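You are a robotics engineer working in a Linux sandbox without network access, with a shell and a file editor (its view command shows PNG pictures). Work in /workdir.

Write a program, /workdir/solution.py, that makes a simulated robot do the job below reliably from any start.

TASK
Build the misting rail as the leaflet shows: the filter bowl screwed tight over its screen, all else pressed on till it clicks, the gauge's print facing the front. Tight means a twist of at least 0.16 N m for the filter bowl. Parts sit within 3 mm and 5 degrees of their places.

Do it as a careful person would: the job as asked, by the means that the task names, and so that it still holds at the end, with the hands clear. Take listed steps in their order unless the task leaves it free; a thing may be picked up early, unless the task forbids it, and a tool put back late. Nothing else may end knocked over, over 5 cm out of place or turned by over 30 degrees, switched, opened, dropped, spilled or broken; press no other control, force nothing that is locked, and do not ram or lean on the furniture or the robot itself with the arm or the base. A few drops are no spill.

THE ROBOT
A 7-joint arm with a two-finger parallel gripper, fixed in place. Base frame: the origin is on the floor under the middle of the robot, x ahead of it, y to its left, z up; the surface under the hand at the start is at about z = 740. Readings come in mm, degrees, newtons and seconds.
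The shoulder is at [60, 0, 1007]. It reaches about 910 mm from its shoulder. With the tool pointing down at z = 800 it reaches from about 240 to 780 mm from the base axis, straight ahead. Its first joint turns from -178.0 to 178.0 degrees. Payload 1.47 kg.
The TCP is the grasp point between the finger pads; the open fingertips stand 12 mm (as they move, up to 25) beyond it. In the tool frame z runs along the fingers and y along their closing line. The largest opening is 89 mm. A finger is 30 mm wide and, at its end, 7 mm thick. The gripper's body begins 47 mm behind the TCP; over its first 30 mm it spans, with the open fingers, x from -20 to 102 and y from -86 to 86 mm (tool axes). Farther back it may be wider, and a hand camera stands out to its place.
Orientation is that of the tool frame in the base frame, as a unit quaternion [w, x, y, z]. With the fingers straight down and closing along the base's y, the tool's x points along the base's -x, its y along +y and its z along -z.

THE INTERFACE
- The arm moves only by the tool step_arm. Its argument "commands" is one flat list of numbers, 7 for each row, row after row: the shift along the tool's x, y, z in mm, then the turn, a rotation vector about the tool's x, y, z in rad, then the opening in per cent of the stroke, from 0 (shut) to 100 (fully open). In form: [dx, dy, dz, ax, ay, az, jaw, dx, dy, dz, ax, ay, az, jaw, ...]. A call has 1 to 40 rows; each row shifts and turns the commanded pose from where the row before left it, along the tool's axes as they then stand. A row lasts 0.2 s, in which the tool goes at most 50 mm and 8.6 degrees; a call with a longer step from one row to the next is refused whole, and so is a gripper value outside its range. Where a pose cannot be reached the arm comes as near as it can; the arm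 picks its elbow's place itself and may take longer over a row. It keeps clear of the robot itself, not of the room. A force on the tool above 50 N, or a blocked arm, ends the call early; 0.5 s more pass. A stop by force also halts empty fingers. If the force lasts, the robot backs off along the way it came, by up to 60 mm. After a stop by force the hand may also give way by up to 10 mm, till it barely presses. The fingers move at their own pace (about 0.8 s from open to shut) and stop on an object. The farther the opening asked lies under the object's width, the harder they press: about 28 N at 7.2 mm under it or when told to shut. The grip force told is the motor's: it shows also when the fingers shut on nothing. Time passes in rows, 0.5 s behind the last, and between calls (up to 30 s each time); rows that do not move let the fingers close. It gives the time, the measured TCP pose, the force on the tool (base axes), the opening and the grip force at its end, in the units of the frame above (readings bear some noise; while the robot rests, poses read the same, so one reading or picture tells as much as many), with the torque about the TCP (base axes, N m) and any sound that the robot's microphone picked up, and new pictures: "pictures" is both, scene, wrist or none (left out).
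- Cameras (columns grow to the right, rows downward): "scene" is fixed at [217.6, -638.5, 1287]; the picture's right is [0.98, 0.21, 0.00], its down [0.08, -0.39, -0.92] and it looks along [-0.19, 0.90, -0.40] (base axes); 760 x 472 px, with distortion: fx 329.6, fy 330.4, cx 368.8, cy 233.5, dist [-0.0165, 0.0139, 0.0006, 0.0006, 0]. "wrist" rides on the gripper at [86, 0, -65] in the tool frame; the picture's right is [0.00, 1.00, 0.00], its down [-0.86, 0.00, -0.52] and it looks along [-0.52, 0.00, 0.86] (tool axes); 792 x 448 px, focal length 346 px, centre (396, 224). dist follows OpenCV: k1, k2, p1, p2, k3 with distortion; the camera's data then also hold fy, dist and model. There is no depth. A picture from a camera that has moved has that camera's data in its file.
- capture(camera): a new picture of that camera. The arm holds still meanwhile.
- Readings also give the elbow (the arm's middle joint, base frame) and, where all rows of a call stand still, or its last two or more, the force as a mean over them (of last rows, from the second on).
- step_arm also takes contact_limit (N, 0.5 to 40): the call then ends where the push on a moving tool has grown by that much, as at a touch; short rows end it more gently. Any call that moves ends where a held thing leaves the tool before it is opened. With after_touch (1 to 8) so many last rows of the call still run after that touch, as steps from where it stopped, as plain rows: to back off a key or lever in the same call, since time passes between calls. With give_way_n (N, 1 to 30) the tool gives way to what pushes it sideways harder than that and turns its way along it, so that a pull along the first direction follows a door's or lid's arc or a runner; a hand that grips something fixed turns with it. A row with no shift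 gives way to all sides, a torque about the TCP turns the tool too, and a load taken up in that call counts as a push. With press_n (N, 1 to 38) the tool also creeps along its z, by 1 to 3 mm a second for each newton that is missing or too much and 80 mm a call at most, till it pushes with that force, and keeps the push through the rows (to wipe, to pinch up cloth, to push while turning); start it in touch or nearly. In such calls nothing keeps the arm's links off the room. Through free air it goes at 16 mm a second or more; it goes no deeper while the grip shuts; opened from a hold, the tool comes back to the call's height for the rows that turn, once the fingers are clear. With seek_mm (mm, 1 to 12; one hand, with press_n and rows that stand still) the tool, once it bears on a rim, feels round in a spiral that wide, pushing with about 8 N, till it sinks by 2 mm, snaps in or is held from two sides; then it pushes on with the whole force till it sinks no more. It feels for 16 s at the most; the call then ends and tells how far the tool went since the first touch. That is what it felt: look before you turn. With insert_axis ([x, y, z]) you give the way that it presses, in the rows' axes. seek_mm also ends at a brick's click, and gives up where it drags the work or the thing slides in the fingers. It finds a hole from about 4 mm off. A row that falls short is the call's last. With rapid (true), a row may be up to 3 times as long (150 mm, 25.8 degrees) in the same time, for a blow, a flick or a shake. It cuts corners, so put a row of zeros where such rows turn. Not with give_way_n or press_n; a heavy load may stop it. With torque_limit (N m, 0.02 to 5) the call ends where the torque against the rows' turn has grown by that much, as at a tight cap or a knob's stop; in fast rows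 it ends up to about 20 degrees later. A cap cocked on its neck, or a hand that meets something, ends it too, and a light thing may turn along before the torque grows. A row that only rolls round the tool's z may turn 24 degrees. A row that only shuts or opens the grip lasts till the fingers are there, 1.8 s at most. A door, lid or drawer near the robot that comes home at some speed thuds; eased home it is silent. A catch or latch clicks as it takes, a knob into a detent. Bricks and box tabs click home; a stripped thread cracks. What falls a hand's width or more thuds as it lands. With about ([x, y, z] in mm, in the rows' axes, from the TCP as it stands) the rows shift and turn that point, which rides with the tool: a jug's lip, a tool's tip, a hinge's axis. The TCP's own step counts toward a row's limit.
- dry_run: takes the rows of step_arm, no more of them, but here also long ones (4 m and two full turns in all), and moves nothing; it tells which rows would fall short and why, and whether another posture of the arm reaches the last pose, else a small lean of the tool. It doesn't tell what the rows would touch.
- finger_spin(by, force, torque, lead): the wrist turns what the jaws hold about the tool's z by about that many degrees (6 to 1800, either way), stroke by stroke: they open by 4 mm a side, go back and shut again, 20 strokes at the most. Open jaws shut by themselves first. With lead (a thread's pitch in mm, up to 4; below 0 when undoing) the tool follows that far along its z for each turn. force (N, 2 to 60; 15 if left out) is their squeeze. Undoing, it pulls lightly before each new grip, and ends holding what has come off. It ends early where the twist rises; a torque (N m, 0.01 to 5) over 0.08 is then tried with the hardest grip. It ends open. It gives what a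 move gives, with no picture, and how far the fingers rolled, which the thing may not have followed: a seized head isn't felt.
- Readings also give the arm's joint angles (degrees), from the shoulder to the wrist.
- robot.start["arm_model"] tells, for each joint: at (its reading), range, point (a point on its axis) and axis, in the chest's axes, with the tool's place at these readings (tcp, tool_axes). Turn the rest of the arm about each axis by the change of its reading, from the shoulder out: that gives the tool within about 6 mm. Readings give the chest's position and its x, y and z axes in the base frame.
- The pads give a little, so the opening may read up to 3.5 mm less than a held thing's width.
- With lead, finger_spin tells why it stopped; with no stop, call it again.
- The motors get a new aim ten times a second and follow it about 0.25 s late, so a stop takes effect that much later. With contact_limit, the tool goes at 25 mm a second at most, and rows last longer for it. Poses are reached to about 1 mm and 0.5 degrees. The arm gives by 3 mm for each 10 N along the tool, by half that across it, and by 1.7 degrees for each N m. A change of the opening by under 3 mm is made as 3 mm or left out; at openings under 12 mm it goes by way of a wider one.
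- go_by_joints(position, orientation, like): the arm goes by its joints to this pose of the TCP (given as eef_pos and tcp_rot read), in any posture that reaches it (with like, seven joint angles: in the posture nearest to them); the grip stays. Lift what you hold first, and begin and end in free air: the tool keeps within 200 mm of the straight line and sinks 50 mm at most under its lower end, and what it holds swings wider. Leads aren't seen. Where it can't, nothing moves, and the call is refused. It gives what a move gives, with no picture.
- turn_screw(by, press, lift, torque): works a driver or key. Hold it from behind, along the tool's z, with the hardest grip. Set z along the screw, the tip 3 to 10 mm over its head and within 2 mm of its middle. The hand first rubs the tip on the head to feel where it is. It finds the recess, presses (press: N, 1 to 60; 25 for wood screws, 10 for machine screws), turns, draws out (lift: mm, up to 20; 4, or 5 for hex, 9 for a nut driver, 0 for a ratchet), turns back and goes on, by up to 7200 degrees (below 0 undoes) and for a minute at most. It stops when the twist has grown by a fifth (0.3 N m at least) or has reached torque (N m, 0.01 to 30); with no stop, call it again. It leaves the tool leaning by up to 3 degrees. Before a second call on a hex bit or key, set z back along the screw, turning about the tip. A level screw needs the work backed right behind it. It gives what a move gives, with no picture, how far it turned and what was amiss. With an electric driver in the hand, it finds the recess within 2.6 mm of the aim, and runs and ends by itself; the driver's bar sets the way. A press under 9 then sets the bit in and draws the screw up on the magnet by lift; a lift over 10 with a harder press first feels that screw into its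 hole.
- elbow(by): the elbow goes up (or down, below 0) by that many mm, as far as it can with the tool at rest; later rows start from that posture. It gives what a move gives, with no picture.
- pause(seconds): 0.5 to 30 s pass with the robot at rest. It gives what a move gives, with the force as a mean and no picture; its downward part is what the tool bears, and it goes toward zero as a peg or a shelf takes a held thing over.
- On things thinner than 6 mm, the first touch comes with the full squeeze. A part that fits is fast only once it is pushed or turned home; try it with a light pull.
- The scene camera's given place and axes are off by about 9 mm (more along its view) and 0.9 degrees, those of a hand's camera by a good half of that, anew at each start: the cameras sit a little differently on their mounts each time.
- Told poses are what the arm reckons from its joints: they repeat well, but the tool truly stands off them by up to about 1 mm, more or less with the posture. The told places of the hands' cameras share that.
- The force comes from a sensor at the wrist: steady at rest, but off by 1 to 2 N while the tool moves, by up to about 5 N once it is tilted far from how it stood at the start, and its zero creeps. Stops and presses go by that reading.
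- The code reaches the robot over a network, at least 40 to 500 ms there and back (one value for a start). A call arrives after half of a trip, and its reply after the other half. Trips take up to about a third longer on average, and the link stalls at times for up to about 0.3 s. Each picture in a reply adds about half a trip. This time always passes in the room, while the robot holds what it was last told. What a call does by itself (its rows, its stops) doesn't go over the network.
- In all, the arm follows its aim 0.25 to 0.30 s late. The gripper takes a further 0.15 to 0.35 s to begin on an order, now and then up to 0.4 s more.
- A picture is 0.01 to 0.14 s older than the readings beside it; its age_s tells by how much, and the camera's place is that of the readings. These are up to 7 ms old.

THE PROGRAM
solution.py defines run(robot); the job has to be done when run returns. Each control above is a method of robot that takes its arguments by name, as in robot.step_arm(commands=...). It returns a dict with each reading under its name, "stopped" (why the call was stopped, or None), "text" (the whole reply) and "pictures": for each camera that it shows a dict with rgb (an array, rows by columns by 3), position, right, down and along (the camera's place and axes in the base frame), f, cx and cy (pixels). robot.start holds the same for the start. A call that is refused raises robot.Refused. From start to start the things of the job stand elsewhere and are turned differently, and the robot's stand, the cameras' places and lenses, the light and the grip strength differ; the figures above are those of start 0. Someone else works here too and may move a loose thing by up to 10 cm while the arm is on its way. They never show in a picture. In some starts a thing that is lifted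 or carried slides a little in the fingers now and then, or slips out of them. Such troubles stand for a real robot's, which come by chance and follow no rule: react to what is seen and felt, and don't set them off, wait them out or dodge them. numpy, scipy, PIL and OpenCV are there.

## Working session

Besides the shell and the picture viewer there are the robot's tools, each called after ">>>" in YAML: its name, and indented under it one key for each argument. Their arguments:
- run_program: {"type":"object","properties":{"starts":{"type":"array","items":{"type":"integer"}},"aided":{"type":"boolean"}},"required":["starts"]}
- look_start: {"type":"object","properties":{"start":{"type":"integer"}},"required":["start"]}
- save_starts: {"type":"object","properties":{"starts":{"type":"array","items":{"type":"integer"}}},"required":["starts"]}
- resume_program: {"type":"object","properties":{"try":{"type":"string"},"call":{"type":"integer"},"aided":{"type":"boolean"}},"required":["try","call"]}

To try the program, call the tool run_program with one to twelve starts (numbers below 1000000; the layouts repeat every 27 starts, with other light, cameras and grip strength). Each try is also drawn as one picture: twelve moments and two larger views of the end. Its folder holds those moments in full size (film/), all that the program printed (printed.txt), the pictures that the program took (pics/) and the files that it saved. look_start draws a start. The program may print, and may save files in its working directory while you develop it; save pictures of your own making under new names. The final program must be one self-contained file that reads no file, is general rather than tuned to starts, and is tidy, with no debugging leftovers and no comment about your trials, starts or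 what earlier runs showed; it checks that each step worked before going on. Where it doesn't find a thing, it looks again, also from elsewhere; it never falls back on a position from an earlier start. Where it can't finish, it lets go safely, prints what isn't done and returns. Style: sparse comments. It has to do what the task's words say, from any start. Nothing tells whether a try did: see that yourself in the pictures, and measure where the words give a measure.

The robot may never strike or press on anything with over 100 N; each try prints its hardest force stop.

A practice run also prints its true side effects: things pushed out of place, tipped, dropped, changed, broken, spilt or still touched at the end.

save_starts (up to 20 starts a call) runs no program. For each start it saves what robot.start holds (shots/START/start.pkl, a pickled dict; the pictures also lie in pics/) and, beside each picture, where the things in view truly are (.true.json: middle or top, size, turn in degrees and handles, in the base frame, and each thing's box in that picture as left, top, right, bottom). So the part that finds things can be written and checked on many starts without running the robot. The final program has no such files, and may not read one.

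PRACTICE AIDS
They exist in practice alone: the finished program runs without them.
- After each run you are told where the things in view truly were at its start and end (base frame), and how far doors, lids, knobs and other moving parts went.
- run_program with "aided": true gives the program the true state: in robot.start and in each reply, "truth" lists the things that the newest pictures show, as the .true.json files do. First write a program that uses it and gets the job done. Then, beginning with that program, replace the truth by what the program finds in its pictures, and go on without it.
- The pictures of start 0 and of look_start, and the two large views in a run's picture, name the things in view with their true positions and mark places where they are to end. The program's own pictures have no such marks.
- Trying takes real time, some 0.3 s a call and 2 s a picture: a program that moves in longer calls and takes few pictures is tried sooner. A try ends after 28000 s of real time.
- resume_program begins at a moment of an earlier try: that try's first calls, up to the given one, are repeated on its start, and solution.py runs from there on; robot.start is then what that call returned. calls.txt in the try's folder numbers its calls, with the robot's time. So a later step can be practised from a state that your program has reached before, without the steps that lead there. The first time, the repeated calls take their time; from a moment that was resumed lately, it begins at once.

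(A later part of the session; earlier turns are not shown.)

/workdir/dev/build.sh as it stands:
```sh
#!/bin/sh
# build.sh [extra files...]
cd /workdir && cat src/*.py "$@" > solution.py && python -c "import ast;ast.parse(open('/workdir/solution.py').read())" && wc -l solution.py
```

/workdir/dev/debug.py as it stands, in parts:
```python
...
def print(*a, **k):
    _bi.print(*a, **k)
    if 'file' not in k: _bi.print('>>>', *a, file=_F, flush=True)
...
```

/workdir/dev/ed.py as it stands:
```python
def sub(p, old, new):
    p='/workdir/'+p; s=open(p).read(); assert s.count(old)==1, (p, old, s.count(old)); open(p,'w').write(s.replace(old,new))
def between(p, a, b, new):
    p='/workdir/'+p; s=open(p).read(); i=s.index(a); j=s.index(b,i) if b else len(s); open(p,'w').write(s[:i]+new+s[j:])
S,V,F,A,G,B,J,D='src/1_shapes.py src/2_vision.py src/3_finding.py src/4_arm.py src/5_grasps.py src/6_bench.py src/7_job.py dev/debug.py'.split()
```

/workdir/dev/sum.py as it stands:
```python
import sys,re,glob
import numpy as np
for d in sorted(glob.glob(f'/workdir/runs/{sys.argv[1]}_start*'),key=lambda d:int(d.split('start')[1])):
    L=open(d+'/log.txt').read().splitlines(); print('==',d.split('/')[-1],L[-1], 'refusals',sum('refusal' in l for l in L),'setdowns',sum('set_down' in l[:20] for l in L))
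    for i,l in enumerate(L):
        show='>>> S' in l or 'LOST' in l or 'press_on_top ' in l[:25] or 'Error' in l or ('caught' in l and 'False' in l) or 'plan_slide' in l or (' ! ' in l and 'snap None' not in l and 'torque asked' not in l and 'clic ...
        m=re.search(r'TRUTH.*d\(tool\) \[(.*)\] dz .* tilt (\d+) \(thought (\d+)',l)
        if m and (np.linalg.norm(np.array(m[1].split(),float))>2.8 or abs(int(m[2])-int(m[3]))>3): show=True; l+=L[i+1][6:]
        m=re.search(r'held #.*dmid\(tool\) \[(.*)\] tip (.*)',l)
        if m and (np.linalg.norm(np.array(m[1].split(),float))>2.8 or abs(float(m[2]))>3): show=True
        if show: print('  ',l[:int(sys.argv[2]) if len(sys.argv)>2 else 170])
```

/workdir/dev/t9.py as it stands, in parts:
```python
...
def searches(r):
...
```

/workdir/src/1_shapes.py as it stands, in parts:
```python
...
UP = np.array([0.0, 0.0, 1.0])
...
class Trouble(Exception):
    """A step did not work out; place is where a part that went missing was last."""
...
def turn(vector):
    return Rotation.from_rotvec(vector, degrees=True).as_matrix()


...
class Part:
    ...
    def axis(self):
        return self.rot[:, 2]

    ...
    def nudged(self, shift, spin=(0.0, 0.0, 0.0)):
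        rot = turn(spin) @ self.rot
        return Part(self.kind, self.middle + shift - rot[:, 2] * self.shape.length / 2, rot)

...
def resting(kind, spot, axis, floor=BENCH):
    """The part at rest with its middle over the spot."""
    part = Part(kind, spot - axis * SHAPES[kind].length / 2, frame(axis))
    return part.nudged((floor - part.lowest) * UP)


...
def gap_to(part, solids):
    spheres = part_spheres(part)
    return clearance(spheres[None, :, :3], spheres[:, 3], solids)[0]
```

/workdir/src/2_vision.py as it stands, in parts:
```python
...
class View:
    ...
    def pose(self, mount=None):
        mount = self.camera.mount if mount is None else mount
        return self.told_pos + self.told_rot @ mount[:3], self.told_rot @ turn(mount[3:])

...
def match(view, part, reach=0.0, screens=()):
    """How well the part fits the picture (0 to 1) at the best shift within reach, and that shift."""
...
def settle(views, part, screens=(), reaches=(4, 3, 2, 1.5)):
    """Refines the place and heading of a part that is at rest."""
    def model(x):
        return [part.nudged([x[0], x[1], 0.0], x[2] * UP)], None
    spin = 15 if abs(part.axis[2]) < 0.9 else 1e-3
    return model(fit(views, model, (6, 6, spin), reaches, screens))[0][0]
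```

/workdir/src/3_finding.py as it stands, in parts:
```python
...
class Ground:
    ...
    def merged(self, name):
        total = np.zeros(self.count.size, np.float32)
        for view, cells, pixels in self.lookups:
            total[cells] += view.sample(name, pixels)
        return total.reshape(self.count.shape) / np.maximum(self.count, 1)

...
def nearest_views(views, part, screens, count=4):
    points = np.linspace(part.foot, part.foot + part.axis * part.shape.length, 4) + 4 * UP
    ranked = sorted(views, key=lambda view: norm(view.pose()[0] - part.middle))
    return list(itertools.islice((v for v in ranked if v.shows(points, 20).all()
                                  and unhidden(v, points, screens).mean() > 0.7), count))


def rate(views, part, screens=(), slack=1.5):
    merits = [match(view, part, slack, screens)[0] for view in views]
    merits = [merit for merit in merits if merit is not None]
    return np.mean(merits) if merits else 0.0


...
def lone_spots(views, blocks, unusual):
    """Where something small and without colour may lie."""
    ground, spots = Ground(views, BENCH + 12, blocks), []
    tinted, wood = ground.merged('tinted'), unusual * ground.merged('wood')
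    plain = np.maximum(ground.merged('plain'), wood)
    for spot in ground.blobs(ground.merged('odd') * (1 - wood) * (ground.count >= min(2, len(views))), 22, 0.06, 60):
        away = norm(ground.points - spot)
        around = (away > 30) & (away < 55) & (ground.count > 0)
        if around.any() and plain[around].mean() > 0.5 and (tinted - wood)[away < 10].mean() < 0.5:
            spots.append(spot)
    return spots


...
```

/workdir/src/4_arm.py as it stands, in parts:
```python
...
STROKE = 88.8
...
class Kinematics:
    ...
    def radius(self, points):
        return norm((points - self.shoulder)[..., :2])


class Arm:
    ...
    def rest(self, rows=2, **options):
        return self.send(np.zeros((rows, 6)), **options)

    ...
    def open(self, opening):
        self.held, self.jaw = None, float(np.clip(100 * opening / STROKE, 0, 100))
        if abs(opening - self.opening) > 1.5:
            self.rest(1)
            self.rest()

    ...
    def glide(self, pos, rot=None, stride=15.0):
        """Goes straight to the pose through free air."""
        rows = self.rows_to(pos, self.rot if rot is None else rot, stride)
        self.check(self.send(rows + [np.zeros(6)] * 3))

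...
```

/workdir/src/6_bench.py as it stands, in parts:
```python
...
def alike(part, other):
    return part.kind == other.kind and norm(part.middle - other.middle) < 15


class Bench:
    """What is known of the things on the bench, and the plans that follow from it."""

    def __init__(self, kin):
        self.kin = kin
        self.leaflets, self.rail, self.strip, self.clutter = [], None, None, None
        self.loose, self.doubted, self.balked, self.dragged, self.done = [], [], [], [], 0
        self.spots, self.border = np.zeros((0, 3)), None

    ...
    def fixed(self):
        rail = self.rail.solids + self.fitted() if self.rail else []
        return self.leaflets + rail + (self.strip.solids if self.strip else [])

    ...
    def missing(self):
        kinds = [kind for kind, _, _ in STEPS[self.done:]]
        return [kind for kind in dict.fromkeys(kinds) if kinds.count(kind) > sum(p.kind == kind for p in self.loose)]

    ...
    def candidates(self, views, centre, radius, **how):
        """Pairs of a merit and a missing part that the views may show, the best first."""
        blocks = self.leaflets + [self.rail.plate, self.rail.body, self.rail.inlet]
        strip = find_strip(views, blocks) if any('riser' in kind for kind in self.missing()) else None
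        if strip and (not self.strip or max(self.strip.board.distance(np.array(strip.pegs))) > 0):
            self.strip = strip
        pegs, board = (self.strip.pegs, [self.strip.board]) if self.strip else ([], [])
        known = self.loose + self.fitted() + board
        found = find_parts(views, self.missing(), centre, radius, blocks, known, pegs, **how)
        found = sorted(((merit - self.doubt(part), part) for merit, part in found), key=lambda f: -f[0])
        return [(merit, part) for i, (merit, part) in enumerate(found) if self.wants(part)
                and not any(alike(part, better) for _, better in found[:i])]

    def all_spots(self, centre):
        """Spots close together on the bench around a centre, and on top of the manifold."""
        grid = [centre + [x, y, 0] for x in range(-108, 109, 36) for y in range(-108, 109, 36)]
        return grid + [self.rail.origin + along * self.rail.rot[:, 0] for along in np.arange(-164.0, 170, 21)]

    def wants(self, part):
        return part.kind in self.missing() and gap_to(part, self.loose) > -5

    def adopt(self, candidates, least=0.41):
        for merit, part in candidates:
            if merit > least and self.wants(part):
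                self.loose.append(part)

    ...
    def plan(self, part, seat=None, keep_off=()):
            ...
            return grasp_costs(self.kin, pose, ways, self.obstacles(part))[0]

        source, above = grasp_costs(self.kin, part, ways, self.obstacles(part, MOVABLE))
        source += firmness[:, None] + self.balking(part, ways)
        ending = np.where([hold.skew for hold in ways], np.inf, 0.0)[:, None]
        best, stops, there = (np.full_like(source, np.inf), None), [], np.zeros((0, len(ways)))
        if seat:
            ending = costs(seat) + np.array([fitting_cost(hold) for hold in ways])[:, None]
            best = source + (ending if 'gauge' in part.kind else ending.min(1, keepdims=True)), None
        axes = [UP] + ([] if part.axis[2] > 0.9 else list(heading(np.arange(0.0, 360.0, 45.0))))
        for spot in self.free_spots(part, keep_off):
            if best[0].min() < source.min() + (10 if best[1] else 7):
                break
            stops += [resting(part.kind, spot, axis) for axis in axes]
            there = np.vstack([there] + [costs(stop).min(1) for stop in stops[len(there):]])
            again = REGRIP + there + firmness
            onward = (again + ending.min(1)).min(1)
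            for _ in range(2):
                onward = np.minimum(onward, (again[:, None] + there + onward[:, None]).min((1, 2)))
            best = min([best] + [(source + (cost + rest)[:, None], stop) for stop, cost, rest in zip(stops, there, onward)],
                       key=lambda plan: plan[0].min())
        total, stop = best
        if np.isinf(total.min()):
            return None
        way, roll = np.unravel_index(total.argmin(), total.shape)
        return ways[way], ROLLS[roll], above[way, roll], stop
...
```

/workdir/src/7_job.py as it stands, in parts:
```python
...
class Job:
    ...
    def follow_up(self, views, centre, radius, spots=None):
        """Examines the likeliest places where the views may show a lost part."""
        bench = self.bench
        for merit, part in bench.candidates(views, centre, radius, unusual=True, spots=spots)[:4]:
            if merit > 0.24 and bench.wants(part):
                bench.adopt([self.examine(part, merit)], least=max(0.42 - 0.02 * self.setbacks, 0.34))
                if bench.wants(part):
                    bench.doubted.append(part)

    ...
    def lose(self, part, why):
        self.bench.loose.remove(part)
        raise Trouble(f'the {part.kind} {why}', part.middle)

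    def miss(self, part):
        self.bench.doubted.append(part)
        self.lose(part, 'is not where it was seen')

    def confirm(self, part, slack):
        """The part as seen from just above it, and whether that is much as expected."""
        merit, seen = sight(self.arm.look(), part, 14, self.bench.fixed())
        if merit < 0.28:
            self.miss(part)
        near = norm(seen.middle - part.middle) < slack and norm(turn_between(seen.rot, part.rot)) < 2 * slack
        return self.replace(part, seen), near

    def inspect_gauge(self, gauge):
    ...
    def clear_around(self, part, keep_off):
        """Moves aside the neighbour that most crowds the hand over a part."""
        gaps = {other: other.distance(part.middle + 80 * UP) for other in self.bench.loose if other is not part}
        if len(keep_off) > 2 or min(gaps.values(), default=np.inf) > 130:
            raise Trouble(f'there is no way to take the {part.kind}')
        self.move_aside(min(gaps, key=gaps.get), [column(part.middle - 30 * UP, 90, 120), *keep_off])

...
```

```bash
cd /workdir && cat dev/t9.py; python dev/lv.py 044_start202 f 98 99 100
```

```text
__name__='x'; exec(open('/workdir/dev/lv.py').read())
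def searches(r):
    getview(r,0); L=_C[rundir(r)]
    sv=[getview(r,i) for i in range(13)]; cam=getview(r,20).camera
    for v in sv: v.camera=cam
    lf=find_leaflets(sv); strip=find_strip(sv,lf); i=0
    while i<len(L):
        w=lambda i:i<len(L) and L[i]['dev']['who'][-3:-1]==['search','look_at']
        if not w(i): i+=1; continue
        idx=[j for j in range(i,i+3) if w(j)]; i+=len(idx)
        V=[getview(r,j) for j in idx]; b=V[0].b; b.leaflets=lf; b.strip=strip; b.doubt=lambda p:0
        kind=b.missing()[0] if b.missing() else None
        if kind is None: continue
        known=b.loose+b.fitted()
        T=[t for j in idx[::-1] for t in L[j].get('truth',[]) if t['name']==kind and all(norm(np.array(t['centre'])-o.middle)>8 for o in known)]
        eye,rot=V[0].pose(); d=V[0].tool_rot@turn([0,-24.,0])[:,2]; spot=eye+d*(740-eye[2])/d[2]
        yield idx,V,b,kind,T,spot
if __name__=='x' and len(sys.argv)>1:
  for r in sys.argv[1:]:
    last=None
    for idx,V,b,kind,T,spot in searches(r):
        t=T[0] if T else None
        if t and t['centre']==last: continue
        last=t and t['centre']
        n=len(b.loose); t0=time.time(); b.adopt(b.candidates(V,spot,260,unusual=True)); t0=time.time()-t0
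        p=b.loose[-1] if len(b.loose)>n else None
        txt=f"{r[4:]} #{idx[0]} {kind} {t0:.0f}s truth {t and (t['centre'],t['tilt'])}"
        print(txt,'NOT FOUND' if p is None else f"e {norm(p.middle-t['centre']) if t else -1:.1f} axis {p.axis} m {rate(V,p):.2f} flip {rate(V,settle(V,p.nudged(0.,180*UP))):.2f}",flush=True)
```

View /workdir/pics/m.png

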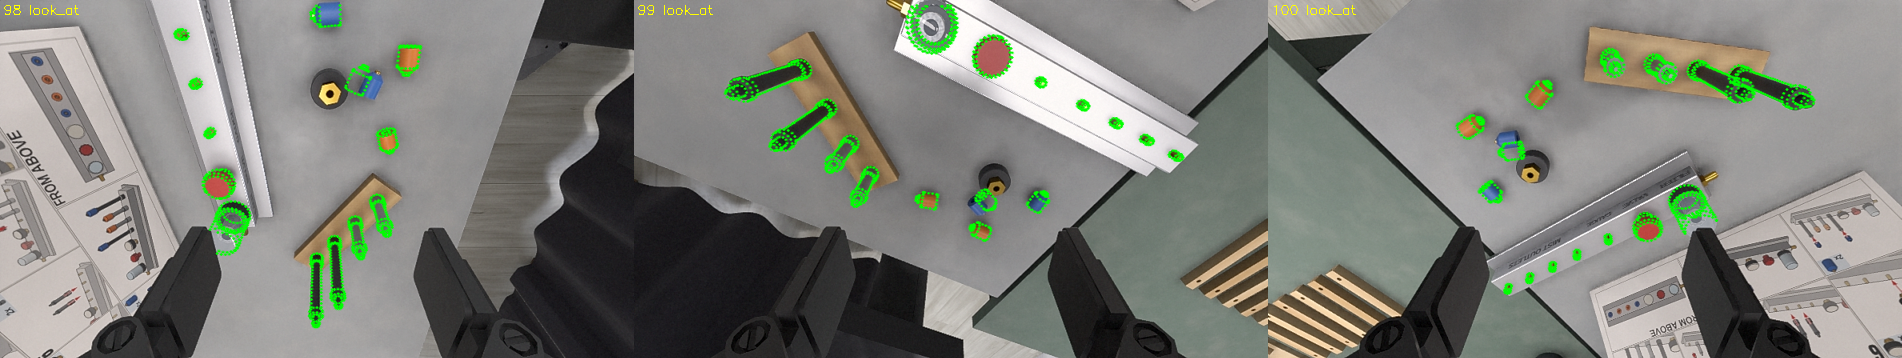

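```bash
cd /workdir && dev/build.sh >/dev/null && cat dev/env.py | head -12 && cat > /tmp/t.py <<'E'
import sys; sys.argv=['x']
exec(open('/workdir/dev/t9.py').read())
for idx,V,b,kind,T,spot in searches('044_start202'):
    print(idx,kind,spot)
    if idx[0]!=98: continue
    for sp in (None,b.all_spots(spot)):
        t=time.time(); c=b.candidates(V,spot,260,unusual=True,spots=sp); print(time.time()-t)
        for m,p in c[:5]: print(round(m,2),p.middle,p.axis)
    g=resting(kind,np.array([601.,93,740]),-UP); print(rate(V,g),rate(V,settle(V,g)),gap_to(g,b.loose),[match(v,g,4) for v in V])
    print(lone_spots(V,b.leaflets+[b.rail.plate,b.rail.body,b.rail.inlet],True))
    print(len(nearest_views(V,g,b.loose+b.fixed())))
E
python /tmp/t.py
```

```text
import glob,pickle,sys,time
for f in sorted(glob.glob('/workdir/src/*.py')): exec(compile(open(f).read(),f,'exec'))
np.set_printoptions(precision=2,suppress=True,linewidth=200)
TR=pickle.load(open('/workdir/sv/truth.pkl','rb'))
def load(s,n=4):
    L=pickle.load(open(f'/workdir/sv/{s}.pkl','rb')); cam=Camera(); V=[View(o,cam) for o in L[:n]]; cam.balance(V); return V
def tpart(t):
    ax=UP if t.get('tilt',0)<45 else heading(t['yaw'])
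    return resting(t['name'],np.array(t['centre']),ax,PEG_FOOT if 'riser' in t['name'] and t['centre'][2]>780 else BENCH)
def trail(s):
    m=[t for t in TR[s] if t['name']=='mist manifold'][0]; c=np.array(m['centre'])+3.2*heading(m['yaw']); return Rail(c[0],c[1],m['yaw'])
def crop(v,parts,centre=None,sz=100,sc=3,pts=None):
[34, 35, 36] filter screen [619.55 452.51 740.  ]
[55, 56, 57] pressure gauge [516.82 547.06 740.  ]
[98, 99, 100] pressure gauge [611.52 164.45 740.  ]
7.34840989112854
0.29 [855.64 107.3  757.07] [-0.72  0.38  0.59]
0.27 [379.91  91.77 760.  ] [ 0.39 -0.92  0.  ]
0.27 [849.72 177.24 757.07] [-0.48 -0.65  0.59]
0.2 [386.43  30.4  760.  ] [0.11 0.99 0.  ]
0.04 [573.43 388.34 757.07] [-0.66 -0.46  0.59]
33.54116153717041
0.4 [692.99 239.66 757.07] [0.78 0.2  0.59]
0.4 [695.17 212.74 757.07] [0.81 0.01 0.59]
0.32 [735.57  12.95 793.07] [-0.04  0.81  0.59]
0.3 [698.65 161.57 757.07] [0.81 0.02 0.59]
0.3 [699.67 144.68 757.07] [0.81 0.02 0.59]
0.75767242562933 0.7539096417588075 -5.536041306267517 [(0.7455013657452481, array([ 1., -1.])), (0.751049422795261, array([0., 0.])), (0.7764664883474811, array([-1., -1.]))]
[array([615., 345., 752.]), array([588., 309., 752.]), array([330.,  39., 752.]), array([672., 390., 752.]), array([522., 339., 752.]), array([561., 270., 752.]), array([774., 180., 752.]), array([531., 237., 752.]), array([579., 435., 752.]), array([561., 390., 752.]), array([399.,  30., 752.]), array([582., 372., 752.]), array([618., 450., 752.]), array([390.,   0., 752.]), array([639., 333., 752.]), array([834., 192., 752.]), array([399., 105., 752.]), array([846.,  48., 752.]), array([744., 303., 752.]), array([837., 108., 752.]), array([579., 243., 752.]), array([558., 216., 752.]), array([375.,  48., 752.]), array([699., 276., 752.])]
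3
```

```bash
cd /workdir && cat > /tmp/e.py <<'E'
exec(open('/workdir/dev/ed.py').read())
sub(B,"""    def wants(self, part):
        return part.kind in self.missing() and gap_to(part, self.loose) > -5
""","""    def wants(self, merit, part):
        \"\"\"Whether a find is missing and not a known part; one that is plain to see may have pushed a neighbour.\"\"\"
        return part.kind in self.missing() and gap_to(part, self.loose) > (-13 if merit > 0.55 else -5)
""")
sub(B,"if merit > least and self.wants(part):","if merit > least and self.wants(merit, part):")
sub(B,"enumerate(found) if self.wants(part)","enumerate(found) if self.wants(merit, part)")
sub(J,"if merit > 0.24 and bench.wants(part):","if merit > 0.24 and bench.wants(merit, part):")
sub(J,"                if bench.wants(part):","                if bench.wants(0.0, part):")
sub(F,"""    tinted, wood = ground.merged('tinted'), unusual * ground.merged('wood')
""","""    tinted, wood = (0 * ground.count, ground.merged('wood')) if unusual else (ground.merged('tinted'), 0)
""")
sub(F,"(tinted - wood)[away < 10].mean() < 0.5","tinted[away < 10].mean() < 0.5")
sub(B,"""            best = source + (ending if 'gauge' in part.kind else ending.min(1, keepdims=True)), None
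""","""            best = source + unread(part) + (ending if 'gauge' in part.kind else ending.min(1, keepdims=True)), None
""")
sub(B,"""            onward = (again + ending.min(1)).min(1)
""","""            onward = (again + ending.min(1)).min(1) + [unread(stop) for stop in stops]
""")
sub(B,"""class Bench:""","""def unread(part):
    \"\"\"The gauge goes to its seat only from where it stands with its print up.\"\"\"
    return np.inf if 'gauge' in part.kind and part.axis[2] < 0.9 else 0.0


class Bench:""")
sub(J,"""            raise Trouble(f'there is no way to take the {part.kind}')
""","""            self.miss(part, 'cannot be taken where it was seen')
""")
sub(J,"""    def miss(self, part):
        self.bench.doubted.append(part)
        self.lose(part, 'is not where it was seen')""","""    def miss(self, part, why='is not where it was seen'):
        self.bench.doubted.append(part)
        self.lose(part, why)""")
E
python /tmp/e.py; python /tmp/t.py | head -8
cat > dev/x5.py <<'E'


_DONE = set(); _DROP = [None]; _rise = Job.rise; _ns = Job.next_step
def _dr(self):
    a = self.arm
    if a.held and _DROP[0] is not None:
        rng, _DROP[0] = _DROP[0], None
        a.glide(a.pos + rng.uniform(60, 130) * UP, stride=8)
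        try: a.glide(a.pos, a.rot @ turn([rng.uniform(-25, 25), rng.choice([-1, 1]) * rng.uniform(10, 35), 0]))
        except Trouble: pass
        kind, a.held = a.held.kind, None
        a.jaw = 100 * (a.opening + 5) / STROKE
        a.robot.step_arm(commands=[0, 0, 0, 0, 0, 0, a.jaw] * 2 + [*(np.r_[rng.normal(0, 5, 2), 8] @ a.rot), 0, 0, 0, a.jaw] * 2); a.rest(6)
        raise Trouble(f'TEST dropped the {kind}', a.pos)
    _rise(self)
Job.rise = _dr
def _n3(self):
    b, a = self.bench, self.arm
    if b.done == 4: raise KeyboardInterrupt
    if b.done not in _DONE and not a.held and not b.missing() and (b.done or self.kin.radius(b.rail.stations[0].foot) < 705):
        _DONE.add(b.done); _DROP[0] = np.random.default_rng(int(abs(b.rail.pose[0]) * 100) + b.done)
    return _ns(self)
Job.next_step = _n3
_i5 = Job.__init__
def _i6(self, robot): _DONE.clear(); _DROP[0] = None; _i5(self, robot)
Job.__init__ = _i6
_run5 = _run
def _run(robot):
    try: _run5(robot)
    except KeyboardInterrupt: print('TEST: four done')
E
dev/build.sh dev/debug.py dev/x5.py
```

```text
[34, 35, 36] filter screen [619.55 452.51 740.  ]
[55, 56, 57] pressure gauge [516.82 547.06 740.  ]
[98, 99, 100] pressure gauge [611.52 164.45 740.  ]
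9.172807693481445
0.75 [600.1   92.54 755.  ] [ 0.  0. -1.]
0.29 [855.64 107.3  757.07] [-0.72  0.38  0.59]
0.27 [379.91  91.77 760.  ] [ 0.39 -0.92  0.  ]
0.27 [849.72 177.24 757.07] [-0.48 -0.65  0.59]
2297 solution.py
```

>>> run_program:
  starts: [202,204,205,3,7,17]
  aided: true

```text
start 202: the program ran to its end; ended at 680 s after 298 calls; force stops 0; side effects: none; picture: runs/045_start202/film.png
truly, at the start (base frame, mm): mist manifold middle [728.0, 108.0, 768.0], turned -86.0 degrees; filter screen middle [625.0, 455.0, 757.0], turned -82.0 degrees; filter bowl middle [682.0, 614.0, 767.0], turned -89.0 degrees; valve wheel middle [672.0, 474.0, 753.0], turned 165.0 degrees; pressure gauge middle [522.0, 548.0, 755.0], turned 20.0 degrees; long riser middle [616.0, 339.0, 808.0], turned -127.0 degrees; blue nozzle middle [570.0, 83.0, 750.0], turned -112.0 degrees; short riser middle [537.0, 234.0, 788.0], turned -127.0 degrees; orange nozzle middle [530.0, 155.0, 750.0], turned 109.0 degrees; short riser middle [564.0, 269.0, 788.0], turned -127.0 degrees; orange nozzle middle [521.0, 66.0, 750.0], turned 92.0 degrees; long riser middle [590.0, 304.0, 808.0], turned -127.0 degrees; blue nozzle middle [606.0, 24.0, 750.0], turned 3.0 degrees; peg strip middle [577.0, 287.0, 753.0], turned -127.0 degrees
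truly, at the end (base frame, mm): mist manifold middle [728.0, 108.0, 768.0], turned -86.0 degrees; filter screen middle [718.0, 240.0, 801.0], turned 2.0 degrees; filter bowl middle [712.0, 625.0, 767.0], turned -107.0 degrees; valve wheel middle [672.0, 474.0, 753.0], turned 165.0 degrees; pressure gauge middle [522.0, 548.0, 755.0], turned 20.0 degrees; long riser middle [616.0, 339.0, 808.0], turned -127.0 degrees; blue nozzle middle [570.0, 83.0, 750.0], turned -112.0 degrees; short riser middle [537.0, 234.0, 788.0], turned -127.0 degrees; orange nozzle middle [530.0, 155.0, 750.0], turned 109.0 degrees; short riser middle [564.0, 269.0, 788.0], turned -127.0 degrees; orange nozzle middle [521.0, 66.0, 750.0], turned 92.0 degrees; long riser middle [590.0, 304.0, 808.0], turned -127.0 degrees; blue nozzle middle [606.0, 24.0, 750.0], turned 3.0 degrees
Setback: TEST dropped the filter screen.
Setback: TEST dropped the filter bowl.
Setback: the filter bowl cannot be taken where it was seen.
Setback: the filter bowl cannot be taken where it was seen.
Setback: the filter bowl cannot be taken where it was seen.
Setback: the filter bowl cannot be taken where it was seen.
Setback: the filter bowl cannot be taken where it was seen.
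Setback: the filter bowl cannot be taken where it was seen.
Setback: the filter bowl cannot be taken where it was seen.
Setback: the filter bowl cannot be taken where it was seen.
Setback: the filter bowl cannot be taken where it was seen.
Not fitted: filter bowl, valve wheel, pressure gauge, short riser, short riser, long riser, long riser, orange nozzle, orange nozzle, blue nozzle, blue nozzle

start 204: the program ran to its end; ended at 1010 s after 499 calls; force stops 0; side effects: none; picture: runs/045_start204/film.png
truly, at the start (base frame, mm): mist manifold middle [666.0, 78.0, 768.0], turned 97.0 degrees; filter screen middle [662.0, 475.0, 757.0], turned 73.0 degrees; filter bowl middle [601.0, 431.0, 767.0], turned -84.0 degrees; valve wheel middle [698.0, 354.0, 753.0], turned -119.0 degrees; pressure gauge middle [613.0, 355.0, 755.0], turned 42.0 degrees; long riser middle [465.0, 215.0, 808.0], turned -92.0 degrees; blue nozzle middle [523.0, 269.0, 750.0], turned 27.0 degrees; short riser middle [460.0, 83.0, 788.0], turned -92.0 degrees; orange nozzle middle [485.0, -53.0, 750.0], turned 172.0 degrees; short riser middle [462.0, 127.0, 788.0], turned -92.0 degrees; orange nozzle middle [417.0, -8.0, 750.0], turned -77.0 degrees; long riser middle [463.0, 171.0, 808.0], turned -92.0 degrees; blue nozzle middle [576.0, 196.0, 750.0], turned 99.0 degrees; peg strip middle [462.0, 149.0, 753.0], turned -92.0 degrees; blue seedling pot middle [478.0, 660.0, 787.0], turned 9.0 degrees
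truly, at the end (base frame, mm): mist manifold middle [666.0, 78.0, 768.0], turned 97.0 degrees; filter screen middle [681.0, -53.0, 801.0], turned -26.0 degrees; filter bowl middle [681.0, -53.0, 804.0], turned -48.0 degrees; valve wheel middle [675.0, 2.0, 789.0], turned -95.0 degrees; pressure gauge middle [668.0, 57.0, 791.0], turned 96.0 degrees; long riser middle [465.0, 215.0, 808.0], turned -92.0 degrees; blue nozzle middle [523.0, 269.0, 750.0], turned 27.0 degrees; short riser middle [460.0, 83.0, 788.0], turned -92.0 degrees; orange nozzle middle [485.0, -53.0, 750.0], turned 172.0 degrees; short riser middle [462.0, 127.0, 788.0], turned -92.0 degrees; orange nozzle middle [417.0, -8.0, 750.0], turned -77.0 degrees; long riser middle [463.0, 171.0, 808.0], turned -92.0 degrees; blue nozzle middle [576.0, 196.0, 750.0], turned 99.0 degrees; peg strip middle [462.0, 149.0, 753.0], turned -92.0 degrees; misting rail leaflet middle [887.0, 201.0, 873.0], turned -83.0 degrees
Setback: TEST dropped the filter screen.
Setback: the filter screen is not where it was seen.
Setback: no grasp of the filter screen was found.
Setback: TEST dropped the filter bowl.
Setback: TEST dropped the valve wheel.
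Setback: TEST dropped the pressure gauge.
TEST: four done

start 205: the program ran to its end; ended at 872 s after 392 calls; force stops 0; side effects: none; picture: runs/045_start205/film.png
truly, at the start (base frame, mm): mist manifold middle [608.0, 194.0, 768.0], turned -102.0 degrees; filter screen middle [405.0, 380.0, 757.0], turned -87.0 degrees; filter bowl middle [601.0, 456.0, 767.0], turned -117.0 degrees; valve wheel middle [446.0, 208.0, 753.0], turned 57.0 degrees; pressure gauge middle [466.0, 352.0, 755.0], turned 126.0 degrees; long riser middle [411.0, 119.0, 808.0], turned -96.0 degrees; blue nozzle middle [595.0, -78.0, 750.0], turned 67.0 degrees; short riser middle [397.0, -12.0, 788.0], turned -96.0 degrees; orange nozzle middle [470.0, -11.0, 750.0], turned 114.0 degrees; short riser middle [402.0, 31.0, 788.0], turned -96.0 degrees; orange nozzle middle [471.0, -127.0, 750.0], turned -31.0 degrees; long riser middle [407.0, 75.0, 808.0], turned -96.0 degrees; blue nozzle middle [453.0, -75.0, 750.0], turned 162.0 degrees; peg strip middle [404.0, 53.0, 753.0], turned -96.0 degrees
truly, at the end (base frame, mm): mist manifold middle [608.0, 194.0, 768.0], turned -102.0 degrees; filter screen middle [636.0, 322.0, 801.0], turned 125.0 degrees; filter bowl middle [636.0, 323.0, 804.0], turned 134.0 degrees; valve wheel middle [624.0, 269.0, 789.0], turned 43.0 degrees; pressure gauge middle [613.0, 216.0, 791.0], turned -103.0 degrees; long riser middle [407.0, 111.0, 809.0], turned -95.0 degrees; blue nozzle middle [595.0, -78.0, 750.0], turned 67.0 degrees; short riser middle [397.0, -12.0, 788.0], turned -96.0 degrees; orange nozzle middle [470.0, -11.0, 750.0], turned 114.0 degrees; short riser middle [402.0, 31.0, 788.0], turned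 -96.0 degrees; orange nozzle middle [471.0, -127.0, 750.0], turned -31.0 degrees; long riser middle [407.0, 75.0, 808.0], turned -96.0 degrees; blue nozzle middle [453.0, -75.0, 750.0], turned 162.0 degrees; misting rail leaflet middle [835.0, 188.0, 873.0], turned -96.0 degrees; peg strip middle [404.0, 53.0, 753.0], turned -96.0 degrees; yellow seedling pot middle [628.0, 625.0, 787.0], turned 0.0 degrees
Setback: TEST dropped the filter screen.
Setback: TEST dropped the filter bowl.
Setback: TEST dropped the valve wheel.
Setback: TEST dropped the pressure gauge.
TEST: four done

start 3: the program ran to its end; ended at 961 s after 448 calls; force stops 0; side effects: none; picture: runs/045_start3/film.png
truly, at the start (base frame, mm): mist manifold middle [195.0, 619.0, 768.0], turned -179.0 degrees; filter screen middle [-84.0, 602.0, 757.0], turned -46.0 degrees; filter bowl middle [27.0, 459.0, 767.0], turned 33.0 degrees; valve wheel middle [84.0, 534.0, 753.0], turned -83.0 degrees; pressure gauge middle [-1.0, 526.0, 755.0], turned 97.0 degrees; long riser middle [136.0, 453.0, 808.0], turned -10.0 degrees; blue nozzle middle [429.0, 493.0, 750.0], turned 97.0 degrees; short riser middle [266.0, 432.0, 788.0], turned -10.0 degrees; orange nozzle middle [349.0, 480.0, 750.0], turned 90.0 degrees; short riser middle [223.0, 439.0, 788.0], turned -10.0 degrees; orange nozzle middle [370.0, 407.0, 750.0], turned -78.0 degrees; long riser middle [179.0, 446.0, 808.0], turned -10.0 degrees; blue nozzle middle [272.0, 532.0, 750.0], turned 64.0 degrees
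truly, at the end (base frame, mm): mist manifold middle [195.0, 619.0, 768.0], turned -179.0 degrees; filter screen middle [326.0, 620.0, 801.0], turned -107.0 degrees; filter bowl middle [327.0, 620.0, 804.0], turned 82.0 degrees; valve wheel middle [272.0, 620.0, 789.0], turned 68.0 degrees; pressure gauge middle [217.0, 619.0, 791.0], turned -179.0 degrees; long riser middle [137.0, 452.0, 808.0], turned -10.0 degrees; blue nozzle middle [429.0, 493.0, 750.0], turned 97.0 degrees; short riser middle [267.0, 431.0, 788.0], turned -9.0 degrees; orange nozzle middle [349.0, 480.0, 750.0], turned 90.0 degrees; short riser middle [223.0, 438.0, 788.0], turned -9.0 degrees; orange nozzle middle [370.0, 407.0, 750.0], turned -78.0 degrees; long riser middle [180.0, 445.0, 808.0], turned -9.0 degrees; blue nozzle middle [272.0, 532.0, 750.0], turned 64.0 degrees; misting rail leaflet middle [184.0, 800.0, 873.0], turned 5.0 degrees; peg strip middle [202.0, 442.0, 753.0], turned -9.0 degrees; yellow seedling pot middle [-225.0, 628.0, 787.0], turned 90.0 degrees
Setback: TEST dropped the filter screen.
Setback: TEST dropped the filter bowl.
Setback: TEST dropped the valve wheel.
Setback: the valve wheel had to be dragged clear.
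Setback: TEST dropped the pressure gauge.
TEST: four done

start 7: the program ran to its end; ended at 1715 s after 744 calls; force stops 0; side effects: none; picture: runs/045_start7/film.png
truly, at the start (base frame, mm): mist manifold middle [707.0, 145.0, 768.0], turned 87.0 degrees; filter screen middle [539.0, 467.0, 757.0], turned 24.0 degrees; filter bowl middle [724.0, 391.0, 759.0], turned 137.0 degrees; valve wheel middle [607.0, 248.0, 753.0], turned -103.0 degrees; pressure gauge middle [482.0, 376.0, 755.0], turned 90.0 degrees; long riser middle [478.0, 286.0, 808.0], turned -97.0 degrees; blue nozzle middle [566.0, 151.0, 750.0], turned 101.0 degrees; short riser middle [463.0, 155.0, 788.0], turned -97.0 degrees; orange nozzle middle [492.0, -22.0, 750.0], turned -45.0 degrees; short riser middle [468.0, 199.0, 788.0], turned -97.0 degrees; orange nozzle middle [535.0, 91.0, 750.0], turned 24.0 degrees; long riser middle [473.0, 242.0, 808.0], turned -97.0 degrees; blue nozzle middle [549.0, -68.0, 750.0], turned -137.0 degrees
truly, at the end (base frame, mm): mist manifold middle [707.0, 145.0, 768.0], turned 87.0 degrees; filter screen middle [700.0, 13.0, 801.0], turned 15.0 degrees; filter bowl middle [883.0, 474.0, 767.0], turned 146.0 degrees; valve wheel middle [607.0, 248.0, 753.0], turned -103.0 degrees; pressure gauge middle [482.0, 376.0, 755.0], turned 90.0 degrees; long riser middle [478.0, 286.0, 808.0], turned -97.0 degrees; blue nozzle middle [566.0, 151.0, 750.0], turned 101.0 degrees; short riser middle [463.0, 155.0, 788.0], turned -97.0 degrees; orange nozzle middle [492.0, -22.0, 750.0], turned -45.0 degrees; short riser middle [468.0, 199.0, 788.0], turned -97.0 degrees; orange nozzle middle [535.0, 91.0, 750.0], turned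 24.0 degrees; long riser middle [473.0, 242.0, 808.0], turned -97.0 degrees; blue nozzle middle [549.0, -68.0, 750.0], turned -137.0 degrees
Setback: TEST dropped the filter screen.
Setback: the filter bowl is not where it was seen.
Setback: TEST dropped the filter bowl.
Setback: the filter bowl cannot be taken where it was seen.
Setback: the filter bowl cannot be taken where it was seen.
Setback: the filter bowl cannot be taken where it was seen.
Setback: the filter bowl is not where it was seen.
Setback: the filter bowl was not found.
Setback: the filter bowl was not found.
Setback: the filter bowl is not where it was seen.
Setback: the filter bowl was not found.
Not fitted: filter bowl, valve wheel, pressure gauge, short riser, short riser, long riser, long riser, orange nozzle, orange nozzle, blue nozzle, blue nozzle

start 17: the program ran to its end; ended at 1677 s after 730 calls; force stops 0; side effects: none; picture: runs/045_start17/film.png
truly, at the start (base frame, mm): mist manifold middle [640.0, 229.0, 768.0], turned 130.0 degrees; filter screen middle [264.0, 453.0, 757.0], turned -114.0 degrees; filter bowl middle [383.0, 491.0, 759.0], turned 80.0 degrees; valve wheel middle [271.0, 569.0, 753.0], turned 135.0 degrees; pressure gauge middle [298.0, 291.0, 755.0], turned -22.0 degrees; long riser middle [441.0, 163.0, 808.0], turned -37.0 degrees; blue nozzle middle [542.0, -31.0, 750.0], turned 88.0 degrees; short riser middle [547.0, 84.0, 788.0], turned -37.0 degrees; orange nozzle middle [563.0, 153.0, 750.0], turned -17.0 degrees; short riser middle [511.0, 110.0, 788.0], turned -37.0 degrees; orange nozzle middle [410.0, 377.0, 750.0], turned 94.0 degrees; long riser middle [476.0, 137.0, 808.0], turned -37.0 degrees; blue nozzle middle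 [623.0, 30.0, 750.0], turned 161.0 degrees; peg strip middle [494.0, 123.0, 753.0], turned -37.0 degrees; misting rail leaflet middle [684.0, 445.0, 873.0], turned -43.0 degrees
truly, at the end (base frame, mm): mist manifold middle [640.0, 229.0, 768.0], turned 130.0 degrees; filter screen middle [724.0, 128.0, 801.0], turned -178.0 degrees; filter bowl middle [407.0, 870.0, 759.0], turned -84.0 degrees; valve wheel middle [271.0, 569.0, 753.0], turned 135.0 degrees; pressure gauge middle [298.0, 291.0, 755.0], turned -22.0 degrees; long riser middle [441.0, 163.0, 808.0], turned -37.0 degrees; blue nozzle middle [542.0, -31.0, 750.0], turned 88.0 degrees; short riser middle [547.0, 84.0, 788.0], turned -37.0 degrees; orange nozzle middle [563.0, 153.0, 750.0], turned -17.0 degrees; short riser middle [511.0, 110.0, 788.0], turned -37.0 degrees; orange nozzle middle [410.0, 377.0, 750.0], turned 94.0 degrees; long riser middle [476.0, 137.0, 808.0], turned -37.0 degrees; blue nozzle middle [623.0, 30.0, 750.0], turned 161.0 degrees
Setback: TEST dropped the filter screen.
Setback: the filter bowl is not where it was seen.
Setback: TEST dropped the filter bowl.
Setback: the filter bowl cannot be taken where it was seen.
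Setback: the filter bowl cannot be taken where it was seen.
Setback: the filter bowl was not found.
Setback: the filter bowl is not where it was seen.
Setback: the filter bowl was not found.
Setback: the filter bowl is not where it was seen.
Setback: the filter bowl was not found.
Setback: the filter bowl was not found.
Not fitted: filter bowl, valve wheel, pressure gauge, short riser, short riser, long riser, long riser, orange nozzle, orange nozzle, blue nozzle, blue nozzle
```

```bash
cd /workdir && python - <<'E'
import glob,re
for f in sorted(glob.glob('runs/*/log.txt')):
    t0=None
    for l in open(f):
        m=re.match(r'\[(\d+)\]\s+shut',l)
        if m: t0=int(m[1])
        if 'LOST' in l:
            m=re.match(r'\[(\d+)\]\s+LOST (.*) from (\[.*?\]) at (\[.*?\]) (\[.*?\])',l)
            print(f.split('/')[1],int(m[1])-t0,m[2],m[3],m[4],re.sub("'",'',m[5])[:70])
E
python dev/sum.py 045 130 | grep -v ">>> S" | head -40;  grep -n "no grasp of the filter screen" -B22 runs/045_start204/log.txt | grep -v "bear\|refusal" | cut -c1-190
```

```text
025_start2 2 filter bowl [ 71.7 570.7 771.5] [ 71.7 570.8 816.3] [take, rise, _g, glide, send, _c, call]
025_start2 1 valve wheel [-10.8 621.6 773.9] [-10.9 621.6 819.2] [take, rise, _g, glide, send, _c, call]
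025_start5 1 long riser [516.7 234.4 860.5] [516.4 233.9 897.2] [take, rise, _g, glide, send, _c, call]
026_start0 2 blue nozzle [619.7  71.1 770. ] [619.7  71.5 815.3] [take, rise, _g, glide, send, _c, call]
027_start16 2 blue nozzle [453.  -74.5 769.9] [453.3 -73.6 813.3] [take, rise, _g, glide, send, _c, call]
031_start101 14 orange nozzle [492.4 177.3 856.8] [518.3 182.  884.5] [travel, swing, _g, glide, send, _c, call]
039_start22 1 filter bowl [453.7 140.2 775. ] [453.1 139.7 808.7] [_dr, rise, _g, glide, send, _c, call]
041_start22 1 orange nozzle [485.2 246.6 766.5] [485.4 246.7 809.8] [take, _dr, _g, glide, send, _c, call]
041_start22 5 orange nozzle [481.7 291.  813.2] [456. 164. 815.] [_n3, next_step, g, set_down, carry, travel, swing]
044_start200 6 blue nozzle [475.4 -37.1 816.4] [511.8 -31.  825.1] [travel, swing, _g, glide, send, _c, call]
044_start202 4 pressure gauge [517.3 547.3 819.4] [518.7 548.3 979.8] [run, build, next_step, fit, carry, travel, swing]
044_start202 2 pressure gauge [612.1 161.2 774.3] [611.7 161.5 819.2] [take, rise, _g, glide, send, _c, call]
== 045_start3 [961] END done 4 cpu 114 refusals 1 setdowns 4
   [243]   TRUTH #30 filter screen d(tool) [0.3 0.4 1.1] dz -0.3 tilt 179 (thought 0) lean 60  held #30 n1 m0.68 dmid(tool) [0.6 0.3 
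   [246]   TRUTH #31 filter screen d(tool) [-0.7 -0.4  0.3] dz -0.7 tilt 179 (thought 0) lean 60  held #31 n1 m0.67 dmid(tool) [-0.4 
== 045_start7 [1715] END done 1 cpu 509 refusals 0 setdowns 0
   [165]   TRUTH #27 filter screen d(tool) [-0.6  0.1 -0.5] dz 0.5 tilt 180 (thought 0) lean -0  held #27 n1 m0.41 dmid(tool) [-0.1  
== 045_start17 [1677] END done 1 cpu 483 refusals 1 setdowns 0
   [254]   TRUTH #43 filter screen d(tool) [-1.3  0.2  0.9] dz -1.4 tilt 179 (thought 0) lean 75  held #43 n1 m0.58 dmid(tool) [-0.8 
== 045_start202 [680] END done 1 cpu 221 refusals 1 setdowns 0
   [196]   TRUTH #27 filter screen d(tool) [-0.7 -0.3  2. ] dz -1.6 tilt 179 (thought 1) lean 60  held #27 n1 m0.70 dmid(tool) [-1.  
   [199]   TRUTH #28 filter screen d(tool) [0.7 0.  2.7] dz -0.7 tilt 179 (thought 1) lean 60  held #28 n1 m0.66 dmid(tool) [-0.1 -0.
== 045_start204 [1010] END done 4 cpu 138 refusals 2 setdowns 5
   [496]   held #53 n1 m0.61 dmid(tool) [-2.3 -0.5  1.7] tip -0.3
   [739] caught  -> False z 788.9 
   [755] caught  -> False z 788.6 
   [769] caught  -> False z 789.2 
== 045_start205 [872] END done 4 cpu 101 refusals 1 setdowns 3
   [240]   TRUTH #31 filter screen d(tool) [-1.1 -0.2 -0.2] dz -1.0 tilt 177 (thought 0) lean 75  held #31 n1 m0.63 dmid(tool) [-3.9 
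   [240]   held #31 n1 m0.63 dmid(tool) [-3.9 -0.5  1.3] tip -1.4
   [243]   TRUTH #32 filter screen d(tool) [-1.1  0.5 -0.5] dz -0.9 tilt 177 (thought 0) lean 75  held #32 n2 m0.62 dmid(tool) [-3.7 
   [243]   held #32 n2 m0.62 dmid(tool) [-3.7 -0.6  1.1] tip -1.6
   [249]   TRUTH #33 filter screen d(tool) [ 3.2  0.9 -1.2] dz 3.4 tilt 177 (thought 2) lean 73  held #33 n1 m0.65 dmid(tool) [-0.   
11-[169] sight  -> (0.28 filter screen@[617.4 466.1 749.6]/[0.65, -0.76, 0.0]) #26 
12->>> Setback: the filter screen is not where it was seen.
13-[207] examine (filter screen@[706.6 456.3 749.6]/[0.76, -0.65, 0.0] 0.45) -> (0.58 filter screen@[706.4 456.  749.6]/[0.69, -0.73, 0.0]) #32 3s
14-[207] adopt  -> None [] 
15-[207] plan (filter screen@[706.4 456.  749.6]/[0.69, -0.73, 0.0] filter screen@[681.4 -51.9 784. ] ()) -> (hold(skew 150,w34,c5.0) . . filter screen@[552.   41.  749.6]/[-0.0, -1.0, 0.0])
16-[222] sight  -> (0.63 filter screen@[729.3 431.2 749.6]/[-0.66, 0.75, 0.0]) #33 
17-[222] plan (filter screen@[729.3 431.2 749.6]/[-0.66, 0.75, 0.0] filter screen@[681.4 -51.9 784. ] ()) -> (hold(skew -30,w34,c5.0) . . filter screen@[540.  336.  749.6]/[-0.71, 0.71, 0.0]
18-[230] sight  -> (0.64 filter screen@[729.1 431.1 749.6]/[-0.67, 0.75, 0.0]) #34 
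19-[238]   shut 34.0
20-[250]   feel True left [-0.2 -0.2  9.3] F [-0.   0.1  0.2]
22-[255] set_down  -> None filter screen@[539.9 335.9 749.6]/[-0.71, 0.71, 0.0] 
23-[255] plan (filter screen@[539.9 335.9 749.6]/[-0.71, 0.71, 0.0] filter screen@[681.4 -51.9 784. ] ()) -> (hold(60,w19,c1.8) . . None)  
24-[262] sight  -> (0.60 filter screen@[515.7 363.3 749.6]/[0.7, -0.71, 0.0]) #35 
25-[262] plan (filter screen@[515.7 363.3 749.6]/[0.7, -0.71, 0.0] filter screen@[681.4 -51.9 784. ] ()) -> (hold(75,w19,c1.0) . . None)  6s
26-[274] sight  -> (0.59 filter screen@[541.6 337.1 749.6]/[-0.7, 0.71, 0.0]) #36 
27-[274] plan (filter screen@[541.6 337.1 749.6]/[-0.7, 0.71, 0.0] filter screen@[681.4 -51.9 784. ] ()) -> (hold(60,w19,c1.8) . . None)  
28-[280] sight  -> (0.60 filter screen@[515.9 363.5 749.6]/[0.7, -0.71, 0.0]) #37 
29-[280] plan (filter screen@[515.9 363.5 749.6]/[0.7, -0.71, 0.0] filter screen@[681.4 -51.9 784. ] ()) -> (hold(75,w19,c1.0) . . None)  6s
30-[292] sight  -> (0.57 filter screen@[541.7 337.2 749.6]/[-0.7, 0.71, 0.0]) #38 
31-[292] plan (filter screen@[541.7 337.2 749.6]/[-0.7, 0.71, 0.0] filter screen@[681.4 -51.9 784. ] ()) -> (hold(60,w19,c1.8) . . None)  
32-[298] sight  -> (0.60 filter screen@[515.8 363.5 749.6]/[0.7, -0.71, 0.0]) #39 
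33:>>> Setback: no grasp of the filter screen was found.
```

```bash
cd /workdir && cat > /tmp/e.py <<'E'
exec(open('/workdir/dev/ed.py').read())
sub(J,"""            self.miss(part)
        near =""","""            self.miss(part)
        if part.kind == 'filter screen' and seen.axis @ part.axis < 0:
            seen = seen.nudged(0.0, 180 * UP)  # Its two ends are alike.
        near =""")
E
python /tmp/e.py; cp -r src bak/src_c; dev/build.sh dev/debug.py
cat > dev/chk.py <<'E'
"""chk.py: paste-free check is not possible; uses the last truth in L.pkl only in aided runs."""
E
rm dev/chk.py
```

```text
2269 solution.py
```

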